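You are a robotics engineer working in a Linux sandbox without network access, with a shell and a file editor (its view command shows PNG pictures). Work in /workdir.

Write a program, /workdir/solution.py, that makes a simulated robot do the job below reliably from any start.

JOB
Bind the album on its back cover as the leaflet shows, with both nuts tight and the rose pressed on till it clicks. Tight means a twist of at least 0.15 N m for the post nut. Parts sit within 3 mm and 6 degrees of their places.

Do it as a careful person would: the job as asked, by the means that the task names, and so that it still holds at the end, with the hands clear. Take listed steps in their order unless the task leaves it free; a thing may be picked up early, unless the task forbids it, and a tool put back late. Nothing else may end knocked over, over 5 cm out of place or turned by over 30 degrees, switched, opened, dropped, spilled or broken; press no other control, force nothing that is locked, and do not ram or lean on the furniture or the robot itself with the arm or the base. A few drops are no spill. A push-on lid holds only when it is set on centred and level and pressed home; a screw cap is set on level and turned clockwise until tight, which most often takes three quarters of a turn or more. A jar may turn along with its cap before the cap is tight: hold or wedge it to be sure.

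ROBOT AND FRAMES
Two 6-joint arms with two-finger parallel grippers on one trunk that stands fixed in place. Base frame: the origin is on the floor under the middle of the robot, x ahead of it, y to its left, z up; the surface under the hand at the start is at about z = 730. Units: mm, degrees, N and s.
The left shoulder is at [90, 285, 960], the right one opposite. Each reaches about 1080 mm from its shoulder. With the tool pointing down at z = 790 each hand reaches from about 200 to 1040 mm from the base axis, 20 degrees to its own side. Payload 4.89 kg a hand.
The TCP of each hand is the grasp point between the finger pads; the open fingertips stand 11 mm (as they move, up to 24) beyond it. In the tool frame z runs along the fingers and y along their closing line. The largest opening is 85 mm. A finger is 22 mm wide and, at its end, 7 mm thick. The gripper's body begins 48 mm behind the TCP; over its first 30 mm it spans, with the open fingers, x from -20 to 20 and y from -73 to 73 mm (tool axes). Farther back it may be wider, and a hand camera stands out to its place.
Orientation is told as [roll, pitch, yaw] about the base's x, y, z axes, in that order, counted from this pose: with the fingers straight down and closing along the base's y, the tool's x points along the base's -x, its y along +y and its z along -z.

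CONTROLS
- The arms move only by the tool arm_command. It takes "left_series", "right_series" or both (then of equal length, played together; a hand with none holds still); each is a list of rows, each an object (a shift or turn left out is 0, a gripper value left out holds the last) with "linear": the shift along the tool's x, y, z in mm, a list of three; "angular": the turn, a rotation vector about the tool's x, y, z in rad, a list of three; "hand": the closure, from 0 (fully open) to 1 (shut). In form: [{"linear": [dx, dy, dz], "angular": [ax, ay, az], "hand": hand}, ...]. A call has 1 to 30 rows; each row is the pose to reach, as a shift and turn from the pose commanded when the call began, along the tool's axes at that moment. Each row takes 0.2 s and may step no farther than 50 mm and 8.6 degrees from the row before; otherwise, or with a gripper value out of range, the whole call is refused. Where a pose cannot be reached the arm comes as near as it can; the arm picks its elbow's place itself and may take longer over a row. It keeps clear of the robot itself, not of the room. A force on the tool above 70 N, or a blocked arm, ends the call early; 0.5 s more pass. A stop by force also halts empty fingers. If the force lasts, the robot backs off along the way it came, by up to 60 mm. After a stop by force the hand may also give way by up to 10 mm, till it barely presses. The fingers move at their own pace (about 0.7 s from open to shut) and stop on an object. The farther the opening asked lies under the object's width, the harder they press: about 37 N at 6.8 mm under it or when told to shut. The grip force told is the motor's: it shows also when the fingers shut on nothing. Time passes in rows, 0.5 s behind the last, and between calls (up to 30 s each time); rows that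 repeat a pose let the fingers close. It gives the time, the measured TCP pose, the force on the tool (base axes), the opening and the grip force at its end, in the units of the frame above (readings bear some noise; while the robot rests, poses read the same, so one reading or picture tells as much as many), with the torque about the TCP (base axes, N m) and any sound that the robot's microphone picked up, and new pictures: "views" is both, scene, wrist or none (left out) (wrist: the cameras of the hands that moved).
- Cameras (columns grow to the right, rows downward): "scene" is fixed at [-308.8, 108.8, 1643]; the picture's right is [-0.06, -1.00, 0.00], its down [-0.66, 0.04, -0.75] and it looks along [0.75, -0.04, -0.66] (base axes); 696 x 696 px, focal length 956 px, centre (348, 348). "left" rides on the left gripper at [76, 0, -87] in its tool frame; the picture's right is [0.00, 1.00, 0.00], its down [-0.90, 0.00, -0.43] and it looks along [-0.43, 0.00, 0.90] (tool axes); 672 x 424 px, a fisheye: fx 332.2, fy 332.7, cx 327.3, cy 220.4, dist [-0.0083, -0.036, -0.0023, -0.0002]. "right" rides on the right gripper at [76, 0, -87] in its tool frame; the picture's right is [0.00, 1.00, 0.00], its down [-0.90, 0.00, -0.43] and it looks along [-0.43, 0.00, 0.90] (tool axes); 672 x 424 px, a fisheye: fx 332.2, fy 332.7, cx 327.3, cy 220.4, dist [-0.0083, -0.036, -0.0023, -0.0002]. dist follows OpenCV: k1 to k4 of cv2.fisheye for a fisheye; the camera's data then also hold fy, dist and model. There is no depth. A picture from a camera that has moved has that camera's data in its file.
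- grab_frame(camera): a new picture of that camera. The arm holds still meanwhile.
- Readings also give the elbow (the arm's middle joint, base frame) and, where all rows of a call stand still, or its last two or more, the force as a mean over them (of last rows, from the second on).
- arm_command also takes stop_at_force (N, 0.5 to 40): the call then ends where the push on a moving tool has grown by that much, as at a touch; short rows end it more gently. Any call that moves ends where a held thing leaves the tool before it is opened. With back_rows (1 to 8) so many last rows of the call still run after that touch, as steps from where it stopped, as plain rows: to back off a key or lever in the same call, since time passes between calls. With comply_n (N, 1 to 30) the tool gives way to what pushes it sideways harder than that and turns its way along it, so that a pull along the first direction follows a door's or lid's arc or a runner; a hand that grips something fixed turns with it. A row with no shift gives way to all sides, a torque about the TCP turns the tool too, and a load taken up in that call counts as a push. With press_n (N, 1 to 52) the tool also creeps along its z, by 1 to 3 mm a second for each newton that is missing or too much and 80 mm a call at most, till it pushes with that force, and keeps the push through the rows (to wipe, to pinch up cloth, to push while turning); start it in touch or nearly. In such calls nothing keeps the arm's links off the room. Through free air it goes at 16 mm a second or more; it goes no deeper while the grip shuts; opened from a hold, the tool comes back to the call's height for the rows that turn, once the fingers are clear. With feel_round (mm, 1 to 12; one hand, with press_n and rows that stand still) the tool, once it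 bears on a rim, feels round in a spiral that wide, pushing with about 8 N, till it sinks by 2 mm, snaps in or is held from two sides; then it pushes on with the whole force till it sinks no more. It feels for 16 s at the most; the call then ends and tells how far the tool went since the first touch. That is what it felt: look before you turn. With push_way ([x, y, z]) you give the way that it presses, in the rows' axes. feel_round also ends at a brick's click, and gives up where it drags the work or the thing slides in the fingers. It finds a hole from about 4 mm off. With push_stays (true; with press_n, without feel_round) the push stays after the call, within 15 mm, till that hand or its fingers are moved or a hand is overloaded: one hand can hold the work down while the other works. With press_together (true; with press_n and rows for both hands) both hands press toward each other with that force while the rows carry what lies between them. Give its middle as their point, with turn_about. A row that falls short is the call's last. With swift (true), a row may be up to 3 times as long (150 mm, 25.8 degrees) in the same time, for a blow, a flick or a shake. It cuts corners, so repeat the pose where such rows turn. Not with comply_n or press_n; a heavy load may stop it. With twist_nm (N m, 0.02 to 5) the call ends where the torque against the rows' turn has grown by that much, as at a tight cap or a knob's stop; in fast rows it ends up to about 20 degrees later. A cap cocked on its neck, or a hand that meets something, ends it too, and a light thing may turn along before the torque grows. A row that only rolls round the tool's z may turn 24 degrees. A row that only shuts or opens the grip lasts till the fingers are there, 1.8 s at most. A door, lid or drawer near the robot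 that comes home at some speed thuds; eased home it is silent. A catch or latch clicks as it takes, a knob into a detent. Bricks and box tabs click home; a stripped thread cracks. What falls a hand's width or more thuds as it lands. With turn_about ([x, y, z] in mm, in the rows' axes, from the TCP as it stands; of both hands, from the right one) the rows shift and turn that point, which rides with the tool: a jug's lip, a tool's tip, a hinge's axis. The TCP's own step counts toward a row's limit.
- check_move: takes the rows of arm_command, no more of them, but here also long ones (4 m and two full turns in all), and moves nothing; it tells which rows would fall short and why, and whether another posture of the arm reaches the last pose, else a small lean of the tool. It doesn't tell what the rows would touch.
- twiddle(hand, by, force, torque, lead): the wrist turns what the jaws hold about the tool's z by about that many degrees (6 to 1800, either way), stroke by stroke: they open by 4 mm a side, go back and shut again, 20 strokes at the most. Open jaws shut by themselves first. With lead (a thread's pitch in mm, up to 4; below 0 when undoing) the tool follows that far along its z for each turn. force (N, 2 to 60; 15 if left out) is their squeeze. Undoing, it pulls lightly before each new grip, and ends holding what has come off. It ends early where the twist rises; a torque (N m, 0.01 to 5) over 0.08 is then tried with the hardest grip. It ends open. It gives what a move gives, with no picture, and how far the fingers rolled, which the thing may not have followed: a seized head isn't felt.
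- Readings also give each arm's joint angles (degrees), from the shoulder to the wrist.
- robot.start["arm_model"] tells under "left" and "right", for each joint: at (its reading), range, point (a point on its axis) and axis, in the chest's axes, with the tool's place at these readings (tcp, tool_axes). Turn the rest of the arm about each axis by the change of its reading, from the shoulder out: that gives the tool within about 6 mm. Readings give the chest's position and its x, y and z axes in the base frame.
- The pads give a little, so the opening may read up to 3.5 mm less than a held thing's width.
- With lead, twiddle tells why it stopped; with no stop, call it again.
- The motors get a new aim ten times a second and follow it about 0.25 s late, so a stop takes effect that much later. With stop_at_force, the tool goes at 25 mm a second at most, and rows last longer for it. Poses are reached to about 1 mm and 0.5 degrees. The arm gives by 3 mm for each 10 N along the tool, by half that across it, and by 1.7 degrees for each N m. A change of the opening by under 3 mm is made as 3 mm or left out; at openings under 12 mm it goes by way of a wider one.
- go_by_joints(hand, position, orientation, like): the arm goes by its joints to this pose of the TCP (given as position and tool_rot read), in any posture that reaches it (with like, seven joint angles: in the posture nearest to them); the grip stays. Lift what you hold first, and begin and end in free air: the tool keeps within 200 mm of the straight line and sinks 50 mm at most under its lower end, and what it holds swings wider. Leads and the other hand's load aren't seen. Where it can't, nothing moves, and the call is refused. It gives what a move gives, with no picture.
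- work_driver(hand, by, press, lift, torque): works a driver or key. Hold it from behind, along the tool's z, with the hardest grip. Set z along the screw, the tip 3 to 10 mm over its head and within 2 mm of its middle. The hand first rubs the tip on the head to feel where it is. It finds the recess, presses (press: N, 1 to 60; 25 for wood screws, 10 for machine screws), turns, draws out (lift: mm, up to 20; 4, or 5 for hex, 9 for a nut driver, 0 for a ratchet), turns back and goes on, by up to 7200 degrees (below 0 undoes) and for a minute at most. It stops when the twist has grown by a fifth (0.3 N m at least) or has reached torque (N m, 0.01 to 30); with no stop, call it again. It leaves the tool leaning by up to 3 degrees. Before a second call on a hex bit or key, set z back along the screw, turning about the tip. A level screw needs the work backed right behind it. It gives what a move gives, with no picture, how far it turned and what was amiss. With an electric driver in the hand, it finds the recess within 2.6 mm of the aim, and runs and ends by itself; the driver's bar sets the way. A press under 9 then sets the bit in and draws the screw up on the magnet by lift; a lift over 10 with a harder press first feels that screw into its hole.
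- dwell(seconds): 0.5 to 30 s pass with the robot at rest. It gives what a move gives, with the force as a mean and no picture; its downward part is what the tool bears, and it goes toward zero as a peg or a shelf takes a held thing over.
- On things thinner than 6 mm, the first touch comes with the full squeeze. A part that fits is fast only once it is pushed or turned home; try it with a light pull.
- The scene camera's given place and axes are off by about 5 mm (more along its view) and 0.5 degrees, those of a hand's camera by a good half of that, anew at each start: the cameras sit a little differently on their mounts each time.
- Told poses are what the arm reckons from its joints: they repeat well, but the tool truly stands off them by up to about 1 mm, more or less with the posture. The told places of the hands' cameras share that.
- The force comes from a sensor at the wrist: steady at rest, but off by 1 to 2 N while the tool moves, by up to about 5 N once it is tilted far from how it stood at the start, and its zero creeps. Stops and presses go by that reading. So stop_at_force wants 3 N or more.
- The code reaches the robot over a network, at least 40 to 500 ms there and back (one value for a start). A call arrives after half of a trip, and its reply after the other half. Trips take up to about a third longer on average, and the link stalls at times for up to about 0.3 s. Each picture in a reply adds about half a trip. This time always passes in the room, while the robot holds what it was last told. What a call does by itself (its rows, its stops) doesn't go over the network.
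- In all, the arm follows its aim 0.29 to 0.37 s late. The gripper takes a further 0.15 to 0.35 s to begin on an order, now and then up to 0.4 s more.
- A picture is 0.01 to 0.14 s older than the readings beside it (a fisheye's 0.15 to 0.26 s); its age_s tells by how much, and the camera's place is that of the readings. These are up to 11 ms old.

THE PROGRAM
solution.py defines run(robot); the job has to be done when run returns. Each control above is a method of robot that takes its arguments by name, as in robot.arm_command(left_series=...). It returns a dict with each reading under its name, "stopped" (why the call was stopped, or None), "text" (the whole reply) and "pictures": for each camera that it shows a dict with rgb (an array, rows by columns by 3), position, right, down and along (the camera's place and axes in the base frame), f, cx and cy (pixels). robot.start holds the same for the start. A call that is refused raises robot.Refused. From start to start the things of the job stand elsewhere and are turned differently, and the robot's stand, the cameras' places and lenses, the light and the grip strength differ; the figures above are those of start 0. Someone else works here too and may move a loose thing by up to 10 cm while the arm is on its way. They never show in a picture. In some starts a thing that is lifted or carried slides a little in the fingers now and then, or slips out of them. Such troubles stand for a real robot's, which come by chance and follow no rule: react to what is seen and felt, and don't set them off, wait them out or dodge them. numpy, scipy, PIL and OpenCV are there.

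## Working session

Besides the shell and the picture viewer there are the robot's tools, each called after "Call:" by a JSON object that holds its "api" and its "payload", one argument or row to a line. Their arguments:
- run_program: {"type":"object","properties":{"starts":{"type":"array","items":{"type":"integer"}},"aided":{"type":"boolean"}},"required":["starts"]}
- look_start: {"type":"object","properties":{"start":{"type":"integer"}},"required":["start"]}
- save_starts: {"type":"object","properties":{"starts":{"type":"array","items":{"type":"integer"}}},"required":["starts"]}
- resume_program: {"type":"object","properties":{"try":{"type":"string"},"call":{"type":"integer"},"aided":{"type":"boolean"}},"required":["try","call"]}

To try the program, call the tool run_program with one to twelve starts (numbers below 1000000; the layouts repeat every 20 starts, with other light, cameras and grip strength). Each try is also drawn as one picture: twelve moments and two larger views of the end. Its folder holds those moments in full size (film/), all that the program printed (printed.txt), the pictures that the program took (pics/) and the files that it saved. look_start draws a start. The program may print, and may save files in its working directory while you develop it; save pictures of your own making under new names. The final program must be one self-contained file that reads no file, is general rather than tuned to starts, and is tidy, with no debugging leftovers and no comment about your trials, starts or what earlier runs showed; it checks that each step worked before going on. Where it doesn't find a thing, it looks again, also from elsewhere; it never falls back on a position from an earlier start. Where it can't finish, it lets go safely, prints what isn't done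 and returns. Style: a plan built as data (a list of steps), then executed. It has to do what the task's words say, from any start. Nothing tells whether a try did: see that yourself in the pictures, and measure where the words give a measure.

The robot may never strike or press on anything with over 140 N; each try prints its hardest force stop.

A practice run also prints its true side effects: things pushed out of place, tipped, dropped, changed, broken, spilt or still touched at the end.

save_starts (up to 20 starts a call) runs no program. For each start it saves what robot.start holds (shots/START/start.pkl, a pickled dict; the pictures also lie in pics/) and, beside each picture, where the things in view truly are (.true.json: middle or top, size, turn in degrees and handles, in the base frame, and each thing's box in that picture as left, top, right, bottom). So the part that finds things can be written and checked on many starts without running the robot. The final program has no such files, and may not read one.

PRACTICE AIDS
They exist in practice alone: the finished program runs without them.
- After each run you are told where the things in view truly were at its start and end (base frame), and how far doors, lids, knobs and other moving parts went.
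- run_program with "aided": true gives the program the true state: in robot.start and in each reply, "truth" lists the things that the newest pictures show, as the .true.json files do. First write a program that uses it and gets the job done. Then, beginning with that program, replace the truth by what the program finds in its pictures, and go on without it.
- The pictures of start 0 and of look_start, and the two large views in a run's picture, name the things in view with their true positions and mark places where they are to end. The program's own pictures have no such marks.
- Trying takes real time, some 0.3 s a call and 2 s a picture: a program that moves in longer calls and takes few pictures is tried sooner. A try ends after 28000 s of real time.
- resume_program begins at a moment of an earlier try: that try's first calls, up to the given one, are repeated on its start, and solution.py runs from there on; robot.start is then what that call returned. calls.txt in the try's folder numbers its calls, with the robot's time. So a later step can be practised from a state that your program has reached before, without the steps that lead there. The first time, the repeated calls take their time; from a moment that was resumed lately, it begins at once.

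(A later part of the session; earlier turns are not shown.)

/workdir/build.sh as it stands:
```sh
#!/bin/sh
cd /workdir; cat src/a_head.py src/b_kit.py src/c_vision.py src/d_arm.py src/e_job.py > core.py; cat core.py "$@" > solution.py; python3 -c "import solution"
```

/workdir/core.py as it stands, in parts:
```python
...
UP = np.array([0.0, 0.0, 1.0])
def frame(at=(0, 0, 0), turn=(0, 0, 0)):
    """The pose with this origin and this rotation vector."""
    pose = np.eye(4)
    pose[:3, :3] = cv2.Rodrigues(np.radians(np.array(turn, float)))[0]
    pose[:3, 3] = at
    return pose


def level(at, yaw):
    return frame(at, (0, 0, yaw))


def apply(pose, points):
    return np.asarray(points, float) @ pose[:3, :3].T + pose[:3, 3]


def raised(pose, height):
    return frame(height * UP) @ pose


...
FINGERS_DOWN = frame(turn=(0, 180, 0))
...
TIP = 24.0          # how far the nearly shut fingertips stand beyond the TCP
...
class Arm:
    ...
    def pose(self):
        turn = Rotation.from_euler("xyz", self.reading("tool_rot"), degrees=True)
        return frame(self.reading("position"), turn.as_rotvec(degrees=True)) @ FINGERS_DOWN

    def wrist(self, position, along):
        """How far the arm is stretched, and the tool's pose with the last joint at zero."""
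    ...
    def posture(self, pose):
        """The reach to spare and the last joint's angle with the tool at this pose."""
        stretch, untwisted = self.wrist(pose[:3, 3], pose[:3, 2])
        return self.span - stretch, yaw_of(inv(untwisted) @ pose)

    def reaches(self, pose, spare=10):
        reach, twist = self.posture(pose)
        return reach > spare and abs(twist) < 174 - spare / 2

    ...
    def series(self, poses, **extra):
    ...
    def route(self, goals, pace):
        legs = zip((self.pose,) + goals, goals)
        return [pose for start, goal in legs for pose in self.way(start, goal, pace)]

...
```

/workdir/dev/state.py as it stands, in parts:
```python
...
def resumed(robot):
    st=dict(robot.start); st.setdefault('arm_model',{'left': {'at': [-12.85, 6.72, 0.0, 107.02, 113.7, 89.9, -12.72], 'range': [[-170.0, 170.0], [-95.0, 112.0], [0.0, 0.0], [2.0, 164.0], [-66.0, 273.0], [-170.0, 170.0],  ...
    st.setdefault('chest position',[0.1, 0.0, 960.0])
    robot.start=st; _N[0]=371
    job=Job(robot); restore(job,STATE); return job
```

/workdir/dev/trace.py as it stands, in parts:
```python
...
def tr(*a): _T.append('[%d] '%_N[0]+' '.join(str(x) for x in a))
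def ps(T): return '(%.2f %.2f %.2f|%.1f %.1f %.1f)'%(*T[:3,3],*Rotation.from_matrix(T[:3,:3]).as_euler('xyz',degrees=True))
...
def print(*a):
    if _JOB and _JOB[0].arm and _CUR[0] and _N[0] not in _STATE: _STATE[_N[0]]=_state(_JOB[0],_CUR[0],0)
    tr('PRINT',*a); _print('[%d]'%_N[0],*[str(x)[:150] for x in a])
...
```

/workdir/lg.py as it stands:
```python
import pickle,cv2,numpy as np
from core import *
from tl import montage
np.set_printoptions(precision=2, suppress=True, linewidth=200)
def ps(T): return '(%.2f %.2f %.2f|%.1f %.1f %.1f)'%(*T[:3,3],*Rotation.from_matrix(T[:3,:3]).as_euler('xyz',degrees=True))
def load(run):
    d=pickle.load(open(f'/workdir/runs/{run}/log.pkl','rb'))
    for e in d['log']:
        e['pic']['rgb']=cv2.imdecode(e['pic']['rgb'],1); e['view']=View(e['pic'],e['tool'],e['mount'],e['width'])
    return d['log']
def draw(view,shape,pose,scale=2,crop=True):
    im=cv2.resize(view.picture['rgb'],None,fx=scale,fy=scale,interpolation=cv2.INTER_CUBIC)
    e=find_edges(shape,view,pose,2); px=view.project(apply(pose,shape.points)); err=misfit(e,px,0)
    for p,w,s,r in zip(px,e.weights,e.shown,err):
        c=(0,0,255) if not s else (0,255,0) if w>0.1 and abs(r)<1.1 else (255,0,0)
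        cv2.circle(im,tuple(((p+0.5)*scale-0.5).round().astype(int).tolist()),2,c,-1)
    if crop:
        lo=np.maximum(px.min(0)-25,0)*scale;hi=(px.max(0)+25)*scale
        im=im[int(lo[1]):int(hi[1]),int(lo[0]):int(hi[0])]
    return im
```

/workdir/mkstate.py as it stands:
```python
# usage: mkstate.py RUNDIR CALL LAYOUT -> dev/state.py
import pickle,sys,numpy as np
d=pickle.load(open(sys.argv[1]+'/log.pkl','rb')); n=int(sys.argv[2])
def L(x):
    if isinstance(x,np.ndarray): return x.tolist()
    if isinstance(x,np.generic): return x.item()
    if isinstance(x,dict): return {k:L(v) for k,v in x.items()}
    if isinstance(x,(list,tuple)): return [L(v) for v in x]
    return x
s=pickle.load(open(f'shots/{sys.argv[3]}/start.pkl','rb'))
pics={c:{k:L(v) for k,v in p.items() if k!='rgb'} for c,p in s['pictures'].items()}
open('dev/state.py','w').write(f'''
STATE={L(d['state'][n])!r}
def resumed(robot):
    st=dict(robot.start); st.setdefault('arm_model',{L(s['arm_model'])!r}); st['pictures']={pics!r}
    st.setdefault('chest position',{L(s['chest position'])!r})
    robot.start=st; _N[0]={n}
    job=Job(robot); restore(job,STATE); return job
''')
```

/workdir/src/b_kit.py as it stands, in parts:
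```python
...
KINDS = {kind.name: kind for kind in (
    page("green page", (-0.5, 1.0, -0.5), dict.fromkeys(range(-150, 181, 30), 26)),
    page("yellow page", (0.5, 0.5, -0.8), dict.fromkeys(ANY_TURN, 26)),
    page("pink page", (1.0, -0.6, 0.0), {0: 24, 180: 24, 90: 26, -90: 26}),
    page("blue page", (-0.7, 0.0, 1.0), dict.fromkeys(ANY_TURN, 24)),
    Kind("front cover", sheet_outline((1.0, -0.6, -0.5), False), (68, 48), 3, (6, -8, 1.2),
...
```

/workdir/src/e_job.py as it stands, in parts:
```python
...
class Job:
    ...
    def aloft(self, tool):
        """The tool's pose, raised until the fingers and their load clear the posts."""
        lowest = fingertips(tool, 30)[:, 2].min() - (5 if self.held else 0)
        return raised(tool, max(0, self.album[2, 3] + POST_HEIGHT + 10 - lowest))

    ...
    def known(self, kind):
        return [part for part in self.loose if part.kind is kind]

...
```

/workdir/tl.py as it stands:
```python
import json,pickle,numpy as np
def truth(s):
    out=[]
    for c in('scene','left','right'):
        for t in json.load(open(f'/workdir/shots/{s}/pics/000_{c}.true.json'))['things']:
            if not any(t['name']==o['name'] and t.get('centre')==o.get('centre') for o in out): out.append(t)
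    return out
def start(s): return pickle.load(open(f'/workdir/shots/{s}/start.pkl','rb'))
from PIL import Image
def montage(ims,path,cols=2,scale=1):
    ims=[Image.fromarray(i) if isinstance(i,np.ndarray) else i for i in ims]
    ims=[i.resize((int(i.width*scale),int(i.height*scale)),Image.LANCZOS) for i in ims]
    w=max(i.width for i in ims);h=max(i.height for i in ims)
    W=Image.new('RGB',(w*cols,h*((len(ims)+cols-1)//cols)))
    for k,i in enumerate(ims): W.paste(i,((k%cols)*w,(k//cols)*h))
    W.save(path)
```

Call:
{"api": "run_program", "payload": {
  "starts": [41,42,43,44,45,46,47,48,49,50]
}}

```text
start 41: the program ran to its end; ended at 328 s after 152 calls; force stops 0; side effects: none; picture: runs/013_start41/film.png
truly, at the start (base frame, mm): green album page middle [549.0, 337.0, 742.0], turned 141.0 degrees; spine spacer middle [710.0, 270.0, 739.0], turned 89.0 degrees; yellow album page middle [877.0, -191.0, 742.0], turned -49.0 degrees; spine spacer middle [878.0, 92.0, 740.0], turned -77.0 degrees; pink album page middle [969.0, -99.0, 742.0], turned -43.0 degrees; spine spacer middle [516.0, 76.0, 740.0], turned 138.0 degrees; blue album page middle [488.0, 198.0, 742.0], turned -48.0 degrees; spine spacer middle [750.0, -125.0, 740.0], turned -39.0 degrees; front cover middle [636.0, -42.0, 742.0], turned -44.0 degrees; post nut middle [414.0, 145.0, 742.0], turned -45.0 degrees; post nut middle [453.0, 115.0, 742.0], turned -32.0 degrees; cover rose middle [755.0, -206.0, 745.0], turned 116.0 degrees; album project board middle [707.0, 28.0, 735.0], turned -45.0 degrees; back cover middle [728.0, 49.0, 767.0], turned -45.0 degrees
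truly, at the end (base frame, mm): green album page middle [728.0, 50.0, 746.0], turned -46.0 degrees; spine spacer middle [710.0, 270.0, 739.0], turned 89.0 degrees; yellow album page middle [728.0, 50.0, 757.0], turned -45.0 degrees; spine spacer middle [878.0, 92.0, 740.0], turned -77.0 degrees; pink album page middle [728.0, 50.0, 768.0], turned -45.0 degrees; spine spacer middle [687.0, 90.0, 747.0], turned 134.0 degrees; blue album page middle [488.0, 198.0, 742.0], turned -48.0 degrees; spine spacer middle [689.0, 90.0, 758.0], turned -45.0 degrees; front cover middle [636.0, -42.0, 742.0], turned -44.0 degrees; post nut middle [414.0, 145.0, 742.0], turned -45.0 degrees; post nut middle [453.0, 115.0, 742.0], turned -32.0 degrees; cover rose middle [755.0, -206.0, 745.0], turned 116.0 degrees
[141] put on the third spacer: the back cover is not under the hand
[143] put on the third spacer: the back cover is not under the hand
[145] put on the third spacer: the back cover is not under the hand
[147] put on the third spacer: the back cover is not under the hand
[149] put on the third spacer: the back cover is not under the hand
[151] put on the third spacer: the back cover is not under the hand
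[151] Not done: put on the third spacer; put on the blue page; put on the fourth spacer; put on the front cover; set on the first nut; tighten the first nut; set on t

start 42: the program ran to its end; ended at 854 s after 328 calls; force stops 0; side effects: none; picture: runs/013_start42/film.png
truly, at the start (base frame, mm): green album page middle [587.0, 174.0, 742.0], turned 165.0 degrees; spine spacer middle [707.0, 117.0, 740.0], turned 141.0 degrees; yellow album page middle [877.0, -332.0, 742.0], turned -49.0 degrees; spine spacer middle [891.0, -134.0, 740.0], turned 174.0 degrees; pink album page middle [969.0, -240.0, 742.0], turned -43.0 degrees; spine spacer middle [425.0, -60.0, 740.0], turned -142.0 degrees; blue album page middle [447.0, 81.0, 742.0], turned -43.0 degrees; spine spacer middle [739.0, -268.0, 740.0], turned -164.0 degrees; front cover middle [636.0, -184.0, 742.0], turned -44.0 degrees; post nut middle [382.0, 18.0, 742.0], turned -63.0 degrees; post nut middle [496.0, -48.0, 742.0], turned -152.0 degrees; cover rose middle [771.0, -360.0, 745.0], turned 128.0 degrees; album project board middle [707.0, -113.0, 735.0], turned -45.0 degrees; back cover middle [728.0, -92.0, 767.0], turned -45.0 degrees
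truly, at the end (base frame, mm): green album page middle [730.0, -92.0, 746.0], turned -45.0 degrees; spine spacer middle [688.0, -52.0, 747.0], turned 135.0 degrees; yellow album page middle [728.0, -92.0, 757.0], turned -45.0 degrees; spine spacer middle [689.0, -52.0, 758.0], turned 136.0 degrees; pink album page middle [729.0, -91.0, 768.0], turned -45.0 degrees; spine spacer middle [689.0, -51.0, 781.0], turned -45.0 degrees; blue album page middle [728.0, -91.0, 780.0], turned -45.0 degrees; spine spacer middle [689.0, -51.0, 770.0], turned -45.0 degrees; front cover middle [729.0, -91.0, 792.0], turned -45.0 degrees; post nut middle [667.0, -74.0, 795.0], turned -116.0 degrees; post nut middle [710.0, -29.0, 795.0], turned -175.0 degrees; cover rose middle [780.0, -105.0, 798.0], turned -45.0 degrees
[325] The album is bound.

start 43: the program ran to its end; ended at 307 s after 187 calls; force stops 0; side effects: none; picture: runs/013_start43/film.png
truly, at the start (base frame, mm): green album page middle [615.0, 184.0, 742.0], turned -42.0 degrees; spine spacer middle [646.0, 262.0, 734.0], turned -135.0 degrees; yellow album page middle [912.0, -297.0, 742.0], turned -49.0 degrees; spine spacer middle [944.0, -51.0, 740.0], turned -68.0 degrees; pink album page middle [1035.0, -201.0, 742.0], turned 63.0 degrees; spine spacer middle [382.0, 44.0, 738.0], turned 40.0 degrees; blue album page middle [523.0, 92.0, 742.0], turned -48.0 degrees; spine spacer middle [806.0, -226.0, 740.0], turned -39.0 degrees; front cover middle [672.0, -148.0, 742.0], turned -44.0 degrees; post nut middle [449.0, 39.0, 742.0], turned -45.0 degrees; post nut middle [506.0, -50.0, 742.0], turned 84.0 degrees; cover rose middle [823.0, -368.0, 745.0], turned -12.0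 degrees; album project board middle [742.0, -78.0, 735.0], turned -45.0 degrees; back cover middle [764.0, -57.0, 767.0], turned -45.0 degrees; album leaflet middle [976.0, 204.0, 863.0], turned -55.0 degrees
truly, at the end (base frame, mm): green album page middle [763.0, -56.0, 746.0], turned -45.0 degrees; spine spacer middle [646.0, 262.0, 734.0], turned -135.0 degrees; yellow album page middle [764.0, -56.0, 757.0], turned -45.0 degrees; spine spacer middle [944.0, -51.0, 740.0], turned -68.0 degrees; pink album page middle [763.0, -56.0, 768.0], turned -45.0 degrees; spine spacer middle [723.0, -17.0, 758.0], turned -45.0 degrees; blue album page middle [523.0, 92.0, 742.0], turned -48.0 degrees; spine spacer middle [723.0, -16.0, 747.0], turned -45.0 degrees; front cover middle [672.0, -148.0, 742.0], turned -44.0 degrees; post nut middle [449.0, 39.0, 742.0], turned -45.0 degrees; post nut middle [506.0, -50.0, 742.0], turned 84.0 degrees; cover rose middle [823.0, -368.0, 745.0], turned -12.0 degrees; door lever middle [609.0, 837.0, 1021.0], turned to -0.0 degrees (shut 0.0, open 40.0)
truly, parts that move: door lever turns from 0 (shut) to 40 (open) degrees: -0 at the start, -0 to -0 on the way, -0 at the end
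[150] put on the third spacer: the fingers met something over the spacer
[157] put on the third spacer: the fingers met something over the spacer
[164] put on the third spacer: the fingers met something over the spacer
[171] put on the third spacer: the fingers met something over the spacer
[178] put on the third spacer: the fingers met something over the spacer
[185] put on the third spacer: the fingers met something over the spacer
[185] Not done: put on the third spacer; put on the blue page; put on the fourth spacer; put on the front cover; set on the first nut; tighten the first nut; set on t

start 44: the program ran to its end; ended at 786 s after 364 calls; force stops 0; side effects: none; picture: runs/013_start44/film.png
truly, at the start (base frame, mm): green album page middle [551.0, -242.0, 742.0], turned 33.0 degrees; spine spacer middle [500.0, -380.0, 740.0], turned -86.0 degrees; yellow album page middle [355.0, -844.0, 742.0], turned 10.0 degrees; spine spacer middle [530.0, -508.0, 740.0], turned 12.0 degrees; pink album page middle [518.0, -835.0, 742.0], turned -88.0 degrees; spine spacer middle [286.0, -354.0, 740.0], turned 172.0 degrees; blue album page middle [385.0, -255.0, 742.0], turned -93.0 degrees; spine spacer middle [319.0, -683.0, 740.0], turned -110.0 degrees; front cover middle [320.0, -530.0, 742.0], turned -89.0 degrees; post nut middle [295.0, -240.0, 742.0], turned -90.0 degrees; post nut middle [295.0, -188.0, 742.0], turned 137.0 degrees; cover rose middle [271.0, -751.0, 745.0], turned 75.0 degrees; folded yellow t-shirt middle [455.0, -1055.0, 761.0], turned -89.0 degrees; folded yellow t-shirt middle [465.0, -1050.0, 740.0], turned -91.0 degrees
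truly, at the end (base frame, mm): green album page middle [451.0, -529.0, 746.0], turned -90.0 degrees; spine spacer middle [450.0, -472.0, 747.0], turned -90.0 degrees; yellow album page middle [450.0, -529.0, 757.0], turned -90.0 degrees; spine spacer middle [530.0, -508.0, 740.0], turned 12.0 degrees; pink album page middle [518.0, -835.0, 742.0], turned -88.0 degrees; spine spacer middle [286.0, -354.0, 740.0], turned 172.0 degrees; blue album page middle [385.0, -255.0, 742.0], turned -93.0 degrees; spine spacer middle [450.0, -472.0, 758.0], turned -90.0 degrees; front cover middle [320.0, -530.0, 742.0], turned -89.0 degrees; post nut middle [295.0, -240.0, 742.0], turned -90.0 degrees; post nut middle [295.0, -188.0, 742.0], turned 137.0 degrees; cover rose middle [271.0, -751.0, 745.0], turned 75.0 degrees; back cover middle [450.0, -529.0, 767.0], turned -90.0 degrees; album project board middle [420.0, -530.0, 735.0], turned -90.0 degrees; album leaflet middle [757.0, -560.0, 863.0], turned -83.0 degrees
[139] put on the pink page: no loose pink page is to be seen
[169] put on the pink page: no loose pink page is to be seen
[236] put on the pink page: no loose pink page is to be seen
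[266] put on the pink page: no loose pink page is to be seen
[296] put on the pink page: no loose pink page is to be seen
[363] put on the pink page: no loose pink page is to be seen
[363] Not done: put on the pink page; put on the third spacer; put on the blue page; put on the fourth spacer; put on the front cover; set on the first nut; tighten t

start 45: the program ran to its end; ended at 343 s after 666 calls; force stops 0; side effects: none; picture: runs/013_start45/film.png
truly, at the start (base frame, mm): green album page middle [544.0, -240.0, 742.0], turned 67.0 degrees; spine spacer middle [474.0, -362.0, 740.0], turned 78.0 degrees; yellow album page middle [385.0, -805.0, 742.0], turned -94.0 degrees; spine spacer middle [486.0, -635.0, 740.0], turned 78.0 degrees; pink album page middle [537.0, -831.0, 742.0], turned 50.0 degrees; spine spacer middle [253.0, -217.0, 738.0], turned -179.0 degrees; blue album page middle [385.0, -255.0, 742.0], turned -93.0 degrees; spine spacer middle [342.0, -645.0, 740.0], turned 104.0 degrees; front cover middle [320.0, -530.0, 742.0], turned -89.0 degrees; post nut middle [295.0, -240.0, 742.0], turned -90.0 degrees; post nut middle [295.0, -300.0, 742.0], turned -90.0 degrees; cover rose middle [497.0, -715.0, 745.0], turned -53.0 degrees; folded yellow t-shirt middle [455.0, -1055.0, 761.0], turned -89.0 degrees; folded yellow t-shirt middle [465.0, -1050.0, 740.0], turned -91.0 degrees
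truly, at the end (base frame, mm): green album page middle [449.0, -529.0, 746.0], turned -90.0 degrees; spine spacer middle [450.0, -472.0, 747.0], turned 90.0 degrees; yellow album page middle [450.0, -529.0, 757.0], turned -90.0 degrees; spine spacer middle [450.0, -473.0, 758.0], turned 90.0 degrees; pink album page middle [450.0, -529.0, 768.0], turned -90.0 degrees; spine spacer middle [253.0, -217.0, 738.0], turned -180.0 degrees; blue album page middle [449.0, -529.0, 779.0], turned -90.0 degrees; spine spacer middle [450.0, -472.0, 770.0], turned 90.0 degrees; front cover middle [320.0, -530.0, 742.0], turned -89.0 degrees; post nut middle [295.0, -240.0, 742.0], turned -90.0 degrees; post nut middle [295.0, -300.0, 742.0], turned -90.0 degrees; cover rose middle [497.0, -715.0, 745.0], turned -53.0 degrees; back cover middle [450.0, -529.0, 767.0], turned -90.0 degrees; album project board middle [420.0, -530.0, 735.0], turned -90.0 degrees; album leaflet middle [748.0, -529.0, 863.0], turned -85.0 degrees
[265] put on the fourth spacer: the spacer is out of reach
[345] put on the fourth spacer: the spacer is out of reach
[425] put on the fourth spacer: the spacer is out of reach
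[505] put on the fourth spacer: the spacer is out of reach
[585] put on the fourth spacer: the spacer is out of reach
[665] put on the fourth spacer: the spacer is out of reach
[665] Not done: put on the fourth spacer; put on the front cover; set on the first nut; tighten the first nut; set on the second nut; tighten the second nut; press on

start 46: the program ran to its end; ended at 984 s after 471 calls; force stops 0; side effects: none; picture: runs/013_start46/film.png
truly, at the start (base frame, mm): green album page middle [530.0, -181.0, 742.0], turned -113.0 degrees; spine spacer middle [500.0, -380.0, 740.0], turned -86.0 degrees; yellow album page middle [385.0, -805.0, 742.0], turned -94.0 degrees; spine spacer middle [585.0, -532.0, 740.0], turned -65.0 degrees; pink album page middle [515.0, -805.0, 742.0], turned -88.0 degrees; spine spacer middle [279.0, -346.0, 740.0], turned -176.0 degrees; blue album page middle [385.0, -255.0, 742.0], turned -93.0 degrees; spine spacer middle [360.0, -680.0, 740.0], turned -84.0 degrees; front cover middle [320.0, -530.0, 742.0], turned -89.0 degrees; post nut middle [295.0, -240.0, 742.0], turned -90.0 degrees; post nut middle [285.0, -183.0, 742.0], turned -118.0 degrees; cover rose middle [269.0, -830.0, 745.0], turned 114.0 degrees; folded yellow t-shirt middle [455.0, -1055.0, 761.0], turned -89.0 degrees; folded yellow t-shirt middle [465.0, -1050.0, 740.0], turned -91.0 degrees
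truly, at the end (base frame, mm): green album page middle [451.0, -531.0, 746.0], turned -90.0 degrees; spine spacer middle [451.0, -474.0, 747.0], turned -90.0 degrees; yellow album page middle [451.0, -531.0, 757.0], turned -90.0 degrees; spine spacer middle [451.0, -474.0, 758.0], turned -90.0 degrees; pink album page middle [450.0, -531.0, 768.0], turned -90.0 degrees; spine spacer middle [451.0, -474.0, 781.0], turned -90.0 degrees; blue album page middle [450.0, -531.0, 780.0], turned -90.0 degrees; spine spacer middle [451.0, -474.0, 770.0], turned -90.0 degrees; front cover middle [451.0, -530.0, 792.0], turned -90.0 degrees; post nut middle [481.0, -473.0, 795.0], turned -160.0 degrees; post nut middle [376.0, -228.0, 747.0], turned -71.0 degrees; cover rose middle [269.0, -830.0, 745.0], turned 114.0 degrees; back cover middle [451.0, -530.0, 767.0], turned -90.0 degrees; album project board middle [420.0, -530.0, 735.0], turned -90.0 degrees; album leaflet middle [778.0, -441.0, 863.0], turned -81.0 degrees
[252] set on the first nut: stopped in row 6 (right hand): the held thing left the tool; the commanded pose is now the measured one
[320] set on the second nut: no loose nut is to be seen
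[350] set on the second nut: no loose nut is to be seen
[380] set on the second nut: no loose nut is to be seen
[410] set on the second nut: no loose nut is to be seen
[440] set on the second nut: no loose nut is to be seen
[470] set on the second nut: no loose nut is to be seen
[470] Not done: set on the second nut; tighten the second nut; press on the rose

start 47: the program ran to its end; ended at 842 s after 308 calls; force stops 0; side effects: none; picture: runs/013_start47/film.png
truly, at the start (base frame, mm): green album page middle [596.0, -217.0, 742.0], turned -174.0 degrees; spine spacer middle [550.0, -330.0, 740.0], turned -86.0 degrees; yellow album page middle [435.0, -755.0, 742.0], turned -94.0 degrees; spine spacer middle [610.0, -482.0, 740.0], turned 75.0 degrees; pink album page middle [605.0, -798.0, 742.0], turned -177.0 degrees; spine spacer middle [410.0, -330.0, 740.0], turned -93.0 degrees; blue album page middle [437.0, -175.0, 742.0], turned -96.0 degrees; spine spacer middle [410.0, -630.0, 740.0], turned -84.0 degrees; front cover middle [371.0, -518.0, 742.0], turned -76.0 degrees; post nut middle [332.0, -206.0, 742.0], turned -163.0 degrees; post nut middle [332.0, -261.0, 742.0], turned -126.0 degrees; cover rose middle [313.0, -664.0, 745.0], turned -71.0 degrees; album project board middle [470.0, -480.0, 735.0], turned -90.0 degrees; back cover middle [500.0, -480.0, 767.0], turned -90.0 degrees; album leaflet middle [820.0, -485.0, 863.0], turned -97.0 degrees
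truly, at the end (base frame, mm): green album page middle [500.0, -480.0, 746.0], turned -90.0 degrees; spine spacer middle [500.0, -422.0, 770.0], turned -90.0 degrees; yellow album page middle [501.0, -480.0, 757.0], turned -90.0 degrees; spine spacer middle [501.0, -423.0, 758.0], turned 90.0 degrees; pink album page middle [501.0, -479.0, 768.0], turned -90.0 degrees; spine spacer middle [500.0, -423.0, 747.0], turned -90.0 degrees; blue album page middle [500.0, -479.0, 780.0], turned -90.0 degrees; spine spacer middle [500.0, -423.0, 781.0], turned -90.0 degrees; front cover middle [501.0, -479.0, 792.0], turned -90.0 degrees; post nut middle [531.0, -422.0, 795.0], turned 140.0 degrees; post nut middle [469.0, -422.0, 795.0], turned -166.0 degrees; cover rose middle [527.0, -525.0, 798.0], turned -90.0 degrees; back cover middle [500.0, -479.0, 767.0], turned -90.0 degrees; album project board middle [470.0, -480.0, 735.0], turned -90.0 degrees; album leaflet middle [820.0, -485.0, 863.0], turned -97.0 degrees
[306] The album is bound.

start 48: the program ran to its end; ended at 831 s after 318 calls; force stops 0; side effects: none; picture: runs/013_start48/film.png
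truly, at the start (base frame, mm): green album page middle [580.0, 219.0, 742.0], turned -42.0 degrees; spine spacer middle [705.0, 179.0, 740.0], turned -13.0 degrees; yellow album page middle [877.0, -262.0, 742.0], turned -49.0 degrees; spine spacer middle [870.0, -70.0, 740.0], turned -1.0 degrees; pink album page middle [969.0, -170.0, 742.0], turned -43.0 degrees; spine spacer middle [609.0, 78.0, 740.0], turned 117.0 degrees; blue album page middle [488.0, 127.0, 742.0], turned -48.0 degrees; spine spacer middle [724.0, -192.0, 740.0], turned -44.0 degrees; front cover middle [636.0, -113.0, 742.0], turned -44.0 degrees; post nut middle [446.0, 23.0, 742.0], turned 130.0 degrees; post nut middle [384.0, 97.0, 742.0], turned 137.0 degrees; cover rose middle [805.0, -339.0, 745.0], turned -152.0 degrees; album project board middle [707.0, -42.0, 735.0], turned -45.0 degrees; back cover middle [728.0, -21.0, 767.0], turned -45.0 degrees
truly, at the end (base frame, mm): green album page middle [730.0, -23.0, 746.0], turned -45.0 degrees; spine spacer middle [690.0, 18.0, 770.0], turned -45.0 degrees; yellow album page middle [730.0, -22.0, 757.0], turned -46.0 degrees; spine spacer middle [691.0, 18.0, 781.0], turned -45.0 degrees; pink album page middle [730.0, -22.0, 768.0], turned -45.0 degrees; spine spacer middle [689.0, 17.0, 747.0], turned 134.0 degrees; blue album page middle [730.0, -23.0, 780.0], turned -45.0 degrees; spine spacer middle [691.0, 18.0, 758.0], turned -45.0 degrees; front cover middle [730.0, -22.0, 792.0], turned -45.0 degrees; post nut middle [668.0, -4.0, 795.0], turned 96.0 degrees; post nut middle [712.0, 39.0, 795.0], turned 98.0 degrees; cover rose middle [781.0, -36.0, 798.0], turned -45.0 degrees
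[316] The album is bound.

start 49: the program ran to its end; ended at 338 s after 206 calls; force stops 0; side effects: none; picture: runs/013_start49/film.png
truly, at the start (base frame, mm): green album page middle [606.0, 292.0, 742.0], turned 148.0 degrees; spine spacer middle [693.0, 156.0, 740.0], turned -41.0 degrees; yellow album page middle [901.0, -262.0, 742.0], turned -48.0 degrees; spine spacer middle [896.0, 80.0, 739.0], turned 27.0 degrees; pink album page middle [995.0, -101.0, 742.0], turned -46.0 degrees; spine spacer middle [535.0, 2.0, 740.0], turned 99.0 degrees; blue album page middle [523.0, 163.0, 742.0], turned -48.0 degrees; spine spacer middle [788.0, -134.0, 740.0], turned -79.0 degrees; front cover middle [672.0, -78.0, 742.0], turned -44.0 degrees; post nut middle [400.0, 143.0, 742.0], turned -17.0 degrees; post nut middle [472.0, 51.0, 742.0], turned -127.0 degrees; cover rose middle [761.0, -233.0, 745.0], turned 90.0 degrees; album leaflet middle [956.0, 315.0, 863.0], turned -41.0 degrees; album project board middle [742.0, -7.0, 735.0], turned -45.0 degrees; back cover middle [764.0, 14.0, 767.0], turned -45.0 degrees
truly, at the end (base frame, mm): green album page middle [764.0, 15.0, 746.0], turned -45.0 degrees; spine spacer middle [723.0, 54.0, 758.0], turned -45.0 degrees; yellow album page middle [764.0, 15.0, 757.0], turned -45.0 degrees; spine spacer middle [896.0, 80.0, 739.0], turned 27.0 degrees; pink album page middle [763.0, 14.0, 768.0], turned -45.0 degrees; spine spacer middle [723.0, 55.0, 770.0], turned 135.0 degrees; blue album page middle [763.0, 15.0, 779.0], turned -45.0 degrees; spine spacer middle [722.0, 55.0, 747.0], turned -45.0 degrees; front cover middle [672.0, -78.0, 742.0], turned -44.0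 degrees; post nut middle [400.0, 143.0, 742.0], turned -17.0 degrees; post nut middle [472.0, 51.0, 742.0], turned -127.0 degrees; cover rose middle [761.0, -233.0, 745.0], turned 90.0 degrees
[195] put on the fourth spacer: the back cover is not under the hand
[197] put on the fourth spacer: the back cover is not under the hand
[199] put on the fourth spacer: the back cover is not under the hand
[201] put on the fourth spacer: the back cover is not under the hand
[203] put on the fourth spacer: the back cover is not under the hand
[205] put on the fourth spacer: the back cover is not under the hand
[205] Not done: put on the fourth spacer; put on the front cover; set on the first nut; tighten the first nut; set on the second nut; tighten the second nut; press on

start 50: the program ran to its end; ended at 842 s after 322 calls; force stops 0; side effects: none; picture: runs/013_start50/film.png
truly, at the start (base frame, mm): green album page middle [540.0, 172.0, 742.0], turned 136.0 degrees; spine spacer middle [661.0, 153.0, 740.0], turned 46.0 degrees; yellow album page middle [877.0, -332.0, 742.0], turned -49.0 degrees; spine spacer middle [897.0, -91.0, 740.0], turned -25.0 degrees; pink album page middle [970.0, -201.0, 742.0], turned -118.0 degrees; spine spacer middle [559.0, -49.0, 740.0], turned -48.0 degrees; blue album page middle [488.0, 57.0, 742.0], turned -48.0 degrees; spine spacer middle [770.0, -223.0, 740.0], turned 143.0 degrees; front cover middle [636.0, -184.0, 742.0], turned -44.0 degrees; post nut middle [425.0, -15.0, 742.0], turned -61.0 degrees; post nut middle [456.0, -39.0, 742.0], turned -45.0 degrees; cover rose middle [825.0, -152.0, 745.0], turned 43.0 degrees; album project board middle [707.0, -113.0, 735.0], turned -45.0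 degrees; back cover middle [728.0, -92.0, 767.0], turned -45.0 degrees
truly, at the end (base frame, mm): green album page middle [728.0, -93.0, 746.0], turned -45.0 degrees; spine spacer middle [689.0, -53.0, 770.0], turned 135.0 degrees; yellow album page middle [727.0, -93.0, 757.0], turned -45.0 degrees; spine spacer middle [689.0, -52.0, 781.0], turned -45.0 degrees; pink album page middle [728.0, -93.0, 768.0], turned -45.0 degrees; spine spacer middle [689.0, -52.0, 747.0], turned -45.0 degrees; blue album page middle [728.0, -92.0, 780.0], turned -45.0 degrees; spine spacer middle [688.0, -52.0, 758.0], turned 135.0 degrees; front cover middle [727.0, -92.0, 792.0], turned -45.0 degrees; post nut middle [710.0, -30.0, 795.0], turned -114.0 degrees; post nut middle [666.0, -74.0, 795.0], turned -84.0 degrees; cover rose middle [778.0, -106.0, 798.0], turned -45.0 degrees; door lever middle [573.0, 801.0, 1021.0], turned to -0.0 degrees (shut 0.0, open 40.0)
truly, parts that move: door lever turns from 0 (shut) to 40 (open) degrees: -0 at the start, -0 to -0 on the way, -0 at the end
[320] The album is bound.
```

```bash
cd /workdir && awk '/DONE put on the pink/{f=1} f' runs/013_start43/trace.txt | head -8 | cut -c1-220; echo; awk '/DONE put on the second/{f=1} f' runs/013_start44/trace.txt | head -14 | cut -c1-150; grep survey runs/013_start44/trace.txt | head -1;  echo; awk '/DONE put on the front/{f=1} f' runs/013_start46/trace.txt | head -9 | cut -c1-250; grep survey runs/013_start45/trace.txt | head -1; grep -h "cover (" runs/013_start*/trace.txt | grep -v CHOOSE
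```

```text
[143] DONE put on the pink page t 248.4
[145] CHOOSE spacer right direct (0.00 0.00 -16.50|0.0 0.0 90.0)
[147]   follow True (645.38 262.30 739.67|0.0 0.0 45.3) s1.00
[149]   follow True (645.72 262.39 739.43|0.0 0.0 45.3) s1.00
[150] PRINT put on the third spacer: the fingers met something over the spacer
[152] CHOOSE spacer right direct (0.00 0.00 -16.50|0.0 0.0 90.0)
[154]   follow True (645.50 262.57 739.22|0.0 0.0 45.3) s1.00
[156]   follow True (645.34 262.68 740.21|0.0 0.0 45.3) s1.00

[108] DONE put on the second spacer t 215.0
[119] survey blu(385.26 -255.01 738.33|-0.3 -0.2 -93.0) fro(320.41 -530.01 738.31|-0.4 -0.1 -88.8) spa(530.34 -507.71 743.94|-0.3 -1.5 12.5) spa(285.9
[139] survey blu(385.13 -254.60 738.20|0.5 -0.1 -92.9) fro(320.14 -530.33 737.44|-0.8 -0.0 -88.8) spa(530.31 -508.09 744.03|-0.1 1.0 12.5) spa(286.07 
[139] PRINT put on the pink page: no loose pink page is to be seen
[149] survey blu(384.96 -254.99 737.54|-0.4 -0.3 -92.9) fro(320.31 -530.20 738.13|-0.6 -0.2 -88.8) spa(285.95 -354.59 743.80|-0.3 0.4 -7.5) spa(530.45
[169] survey blu(384.93 -254.69 737.79|0.3 0.0 -92.9) fro(320.34 -530.39 737.88|-0.7 0.1 -88.8) spa(530.15 -508.09 743.74|-0.2 1.3 12.6) spa(285.99 -3
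[169] PRINT put on the pink page: no loose pink page is to be seen
[179] survey blu(384.85 -254.96 737.72|-0.6 -0.2 -92.9) fro(320.20 -529.85 738.32|-0.4 -0.1 -88.8) spa(285.89 -354.28 744.09|-0.3 0.7 -7.4) spa(529.93
[199] survey pin(518.45 -834.82 738.29|-0.3 -0.2 -88.0) blu(385.05 -255.16 737.73|0.3 -0.1 -92.9) fro(320.42 -530.47 738.09|-0.7 0.3 -88.8) spa(530.25
[200] CHOOSE pink page right direct (-2.00 0.00 -25.20|0.0 0.0 0.0)
[206] LOOKFOR pink page (305.40 67.73 -1.41|-0.3 -0.2 1.9) -> None
[206]   follow False (518.45 -834.82 738.29|-0.3 -0.2 -88.0) s0.23
[216] survey blu(385.06 -254.90 737.05|-0.6 -0.2 -92.9) fro(320.53 -529.77 738.60|-0.3 0.0 -88.9) spa(286.17 -354.38 744.04|-0.7 0.8 -7.4) spa(530.17 
[236] survey blu(385.10 -254.77 738.30|0.4 -0.0 -93.0) fro(320.05 -530.40 737.90|-0.8 -0.0 -88.8) spa(530.03 -508.07 743.88|-0.3 0.6 12.5) spa(286.34 
[28] survey gre(550.85 -241.53 737.49|-0.1 -0.5 33.4) yel(355.60 -844.15 737.92|-0.8 0.2 9.8) blu(385.04 -254.92 737.50|-0.6 -0.2 -92.9) fro(320.25 -530.11 737.76|-0.7 -0.1 -88.9) spa(286.00 -354.33 743.90|-0.3 0.4 -7.6) spa(500.28 -379.79 743.50|0.3 0.1 -85.7) spa(530.44 -507.87 743.19|-0.3 -1.1 12.4) spa(319.24 -683.35 743.80|0.2 0.0 70.4) nut(294.85 -188.35 747.11|-0.1 -0.1 -89.9) nut(294.65 -240.53 746.16|0.2 0.1 -89.9) ros(270.87 -751.93 745.32|0.3 1.9 75.5)

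[240] DONE put on the front cover t 402.0
[242] CHOOSE nut right direct (0.00 0.00 -14.50|0.0 0.0 -105.0)
[244]   follow True (284.92 -182.98 749.10|0.0 -0.0 -90.1) s1.00
[246]   follow True (286.13 -182.73 746.17|0.0 0.0 -84.2) s1.00
[250]   hold (-0.06 0.07 -14.15|9.8 2.5 -105.1) s0.68 w 21.6 F [-0.2 -0.5 -0.4] at (-347.36 -164.94 85.15|9.6 2.5 6.1)
[252]   > arm_command {} [353.0, -214.1, 807.1] [-0.4, 0.3, 1.1] [-0.01, -0.06, 0.01] 0.0 ['stopped in row 6 (right hand): the held thing left the tool; the commanded pose is now the measured one']
[252] PRINT set on the first nut: stopped in row 6 (right hand): the held thing left the tool; the commanded pose is now the measured one
[258] LOOKFOR nut (-314.51 -100.10 53.08|-0.1 0.1 5.9) -> None
[259] CHOOSE nut right direct (0.00 0.00 -14.50|0.0 0.0 -105.0)
[28] survey gre(543.43 -239.09 737.78|-0.2 0.7 66.9) yel(385.82 -803.94 737.35|-0.4 0.2 -94.0) pin(537.60 -829.61 737.82|-0.1 -0.5 50.3) blu(384.74 -254.14 738.60|-0.0 0.3 -92.8) fro(320.29 -529.35 737.42|-0.8 -0.2 -88.7) spa(473.99 -360.89 744.24|0.1 0.1 78.2) spa(342.35 -644.51 743.73|0.1 -0.7 -76.0) spa(486.46 -633.90 744.03|-0.1 0.9 78.2) spa(250.64 -217.15 741.30|0.0 -21.4 0.7) nut(295.07 -299.45 747.59|0.3 0.5 -92.0) nut(293.98 -240.10 745.94|-0.1 0.1 -89.8) ros(497.62 -713.65 745.72|-0.1 -1.1 -52.6)
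[307]   cover (0.16 0.64 49.22|0.3 0.0 0.4) s0.60 49.349999999999994
[288]   cover (-0.27 0.30 49.66|0.2 0.3 0.1) s0.60 49.349999999999994
[299]   cover (1.84 0.44 48.98|0.3 -0.1 -0.4) s0.60 49.349999999999994
[291]   cover (-0.19 -0.71 49.10|0.6 0.0 0.2) s0.65 49.349999999999994
```

```bash
cd /workdir && python3 - <<'E'
from lg import *
def get(run,ns):
    L={e['n']:e for e in load(run)}; return [L[min(L,key=lambda k:abs(k-n))] for n in ns]
E=get('013_start43',[149])+get('013_start44',[202,204])+get('013_start46',[250,256])+get('013_start45',[28])
print([e['n'] for e in E])
montage([e['pic']['rgb'] for e in E],'v/a.png',2)
E
grep -h cal runs/013_start43/trace.txt | head -3; python3 -c "
from tl import *
for s in range(20): print(s,[(t['centre'],t['tilt'],t['foot_top_z']) for t in truth(s) if 'spacer' in t['name'] and (t['tilt']>0 or t['centre'][2]!=740)])"
```

```text
[149, 202, 204, 250, 256, 28]
[17] cal right (763.38 -56.22 740.10|0.0 0.0 -45.0) (75.74 -0.50 -90.01|-25.4 -0.1 90.2)
0 []
1 [([710.0, 270.0, 739.0], 7, [730.0, 748.0]), ([878.0, 92.0, 740.0], 7, [730.0, 750.0])]
2 [([707.0, 117.0, 740.0], 7, [730.0, 750.0]), ([425.0, -60.0, 740.0], 23, [730.0, 750.0])]
3 [([646.0, 262.0, 734.0], 0, [730.0, 739.0]), ([944.0, -51.0, 740.0], 7, [730.0, 751.0]), ([382.0, 44.0, 738.0], 23, [730.0, 746.0])]
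4 []
5 [([253.0, -217.0, 738.0], 21, [730.0, 746.0])]
6 [([585.0, -532.0, 740.0], 7, [730.0, 750.0])]
7 []
8 []
9 [([896.0, 80.0, 739.0], 10, [730.0, 747.0])]
10 []
11 []
12 []
13 []
14 []
15 [([863.0, 43.0, 734.0], 0, [730.0, 739.0])]
16 []
17 [([896.0, 3.0, 740.0], 10, [730.0, 749.0])]
18 [([645.0, -580.0, 739.0], 6, [730.0, 748.0])]
19 []
```

View /workdir/v/a.png

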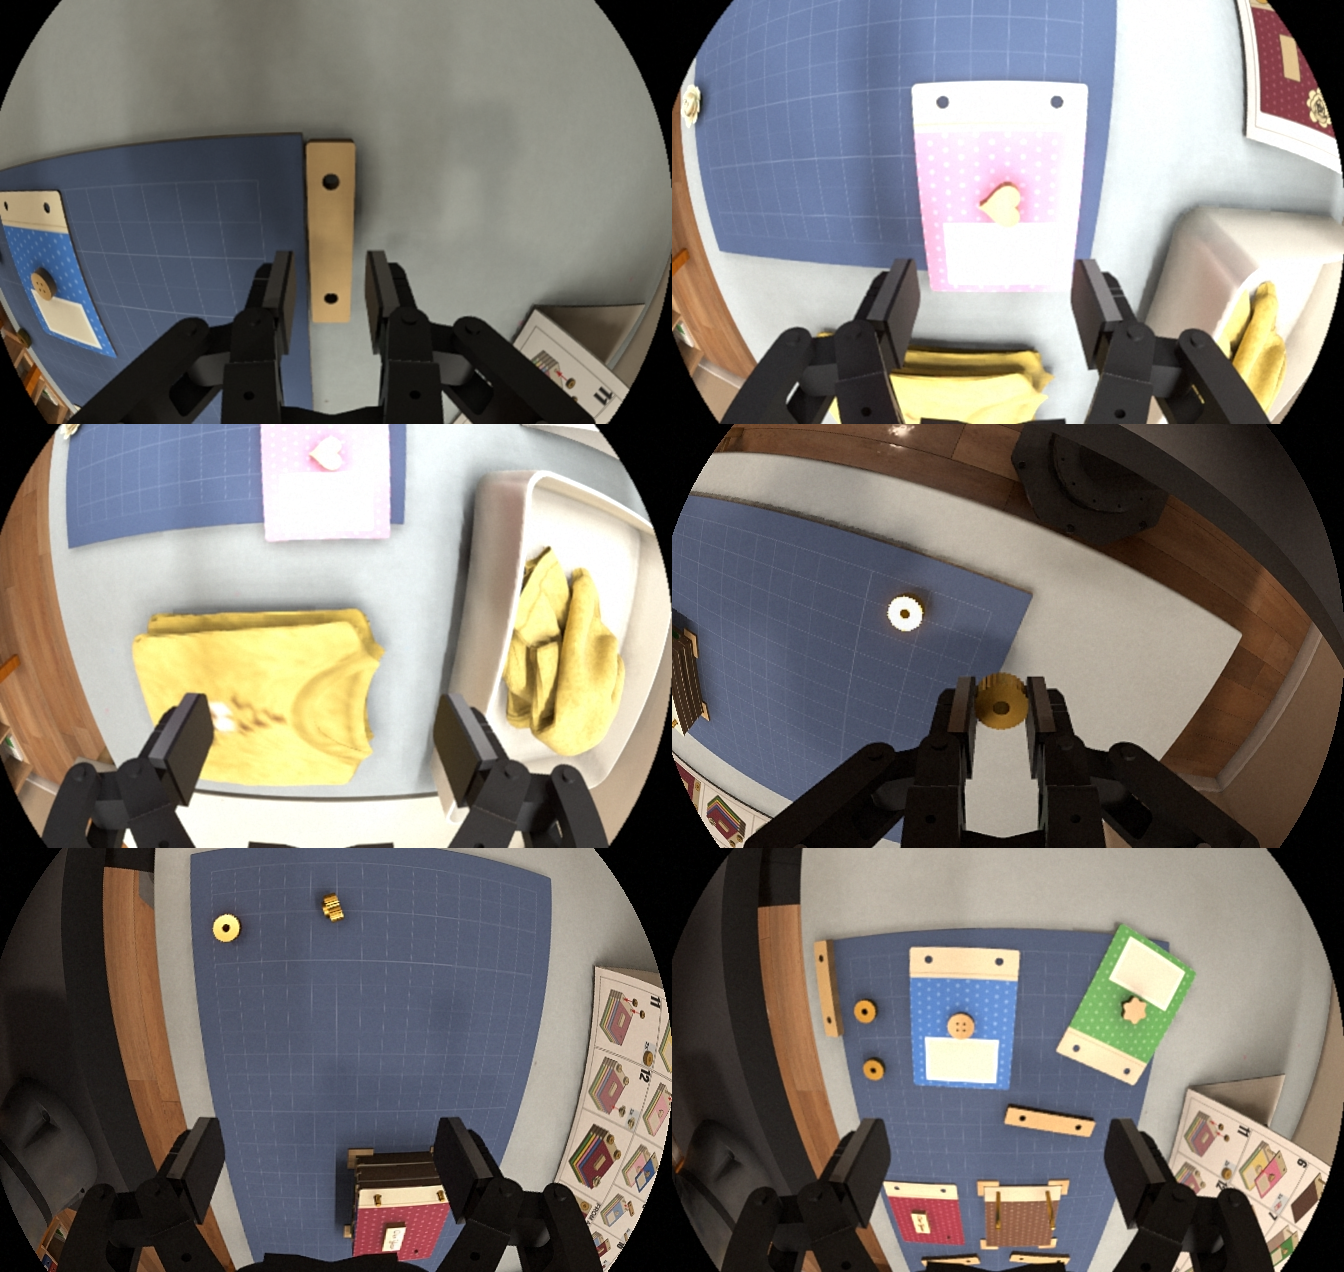

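```bash
cd /workdir && grep DONE runs/013_start45/trace.txt | tail -2; N=$(grep "DONE put on the blue" runs/013_start45/trace.txt | sed 's/\[\([0-9]*\).*/\1/'); python3 mkstate.py runs/013_start45 $N 5; cat > dev/e8.py <<'E'
def experiment(robot):
    job=resumed(robot)
    part=job.known(KINDS['spacer'])[0]; kind=part.kind
    tr(ps(part.pose),[ (a.side,a.base,a.span,a.posture(raised(job.album,100)@FINGERS_DOWN)) for a in job.arms])
    def chk(arm,tool,*tag):
        if not arm.reaches(tool): return tr(arm.side,*tag,'model no',arm.posture(tool))
        poses=arm.route((job.aloft(arm.pose),raised(tool,80),tool),45); poses=poses[::-(1+len(poses)//30)][::-1]
        t=robot.check_move(**arm.series(poses))['text']
        tr(arm.side,*tag,len(poses),t.replace('\n',' | ')[:330])
    for arm in job.arms:
        chk(arm,arm.wrist(apply(job.album,(0,0,30)),-UP)[1],'album')
        for roll in (0,10,21):
            for turn in (90,-90):
                for lean in (0,30,-25):
                    tool=part.pose@frame(turn=(0,roll,0))@level(kind.grip,turn)@FINGERS_DOWN@frame(turn=(0,lean,0))@frame((0,0,-TIP))
                    chk(arm,tool,roll,turn,lean)
E
./build.sh dev/trace.py dev/state.py dev/e8.py; echo $N
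```

```text
[184] DONE put on the blue page t 304.1
[666] DONE take the hands away t 342.6
184
```

Call:
{"api": "resume_program", "payload": {
  "try": "013_start45",
  "call": 184
}}

```text
start 45: the program ran to its end; ended at 307 s after 36 calls; force stops 0; side effects: none; picture: runs/014_start45/film.png
truly, at the start (base frame, mm): green album page middle [544.0, -240.0, 742.0], turned 67.0 degrees; spine spacer middle [474.0, -362.0, 740.0], turned 78.0 degrees; yellow album page middle [385.0, -805.0, 742.0], turned -94.0 degrees; spine spacer middle [486.0, -635.0, 740.0], turned 78.0 degrees; pink album page middle [537.0, -831.0, 742.0], turned 50.0 degrees; spine spacer middle [253.0, -217.0, 738.0], turned -179.0 degrees; blue album page middle [385.0, -255.0, 742.0], turned -93.0 degrees; spine spacer middle [342.0, -645.0, 740.0], turned 104.0 degrees; front cover middle [320.0, -530.0, 742.0], turned -89.0 degrees; post nut middle [295.0, -240.0, 742.0], turned -90.0 degrees; post nut middle [295.0, -300.0, 742.0], turned -90.0 degrees; cover rose middle [497.0, -715.0, 745.0], turned -53.0 degrees; folded yellow t-shirt middle [455.0, -1055.0, 761.0], turned -89.0 degrees; folded yellow t-shirt middle [465.0, -1050.0, 740.0], turned -91.0 degrees
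truly, at the end (base frame, mm): green album page middle [449.0, -529.0, 746.0], turned -90.0 degrees; spine spacer middle [450.0, -472.0, 747.0], turned 90.0 degrees; yellow album page middle [450.0, -529.0, 757.0], turned -90.0 degrees; spine spacer middle [450.0, -473.0, 758.0], turned 90.0 degrees; pink album page middle [450.0, -529.0, 768.0], turned -90.0 degrees; spine spacer middle [253.0, -217.0, 738.0], turned -180.0 degrees; blue album page middle [449.0, -529.0, 779.0], turned -90.0 degrees; spine spacer middle [450.0, -472.0, 770.0], turned 90.0 degrees; front cover middle [320.0, -530.0, 742.0], turned -89.0 degrees; post nut middle [295.0, -240.0, 742.0], turned -90.0 degrees; post nut middle [295.0, -300.0, 742.0], turned -90.0 degrees; cover rose middle [497.0, -715.0, 745.0], turned -53.0 degrees; back cover middle [450.0, -529.0, 767.0], turned -90.0 degrees; album project board middle [420.0, -530.0, 735.0], turned -90.0 degrees; album leaflet middle [748.0, -529.0, 863.0], turned -85.0 degrees
```

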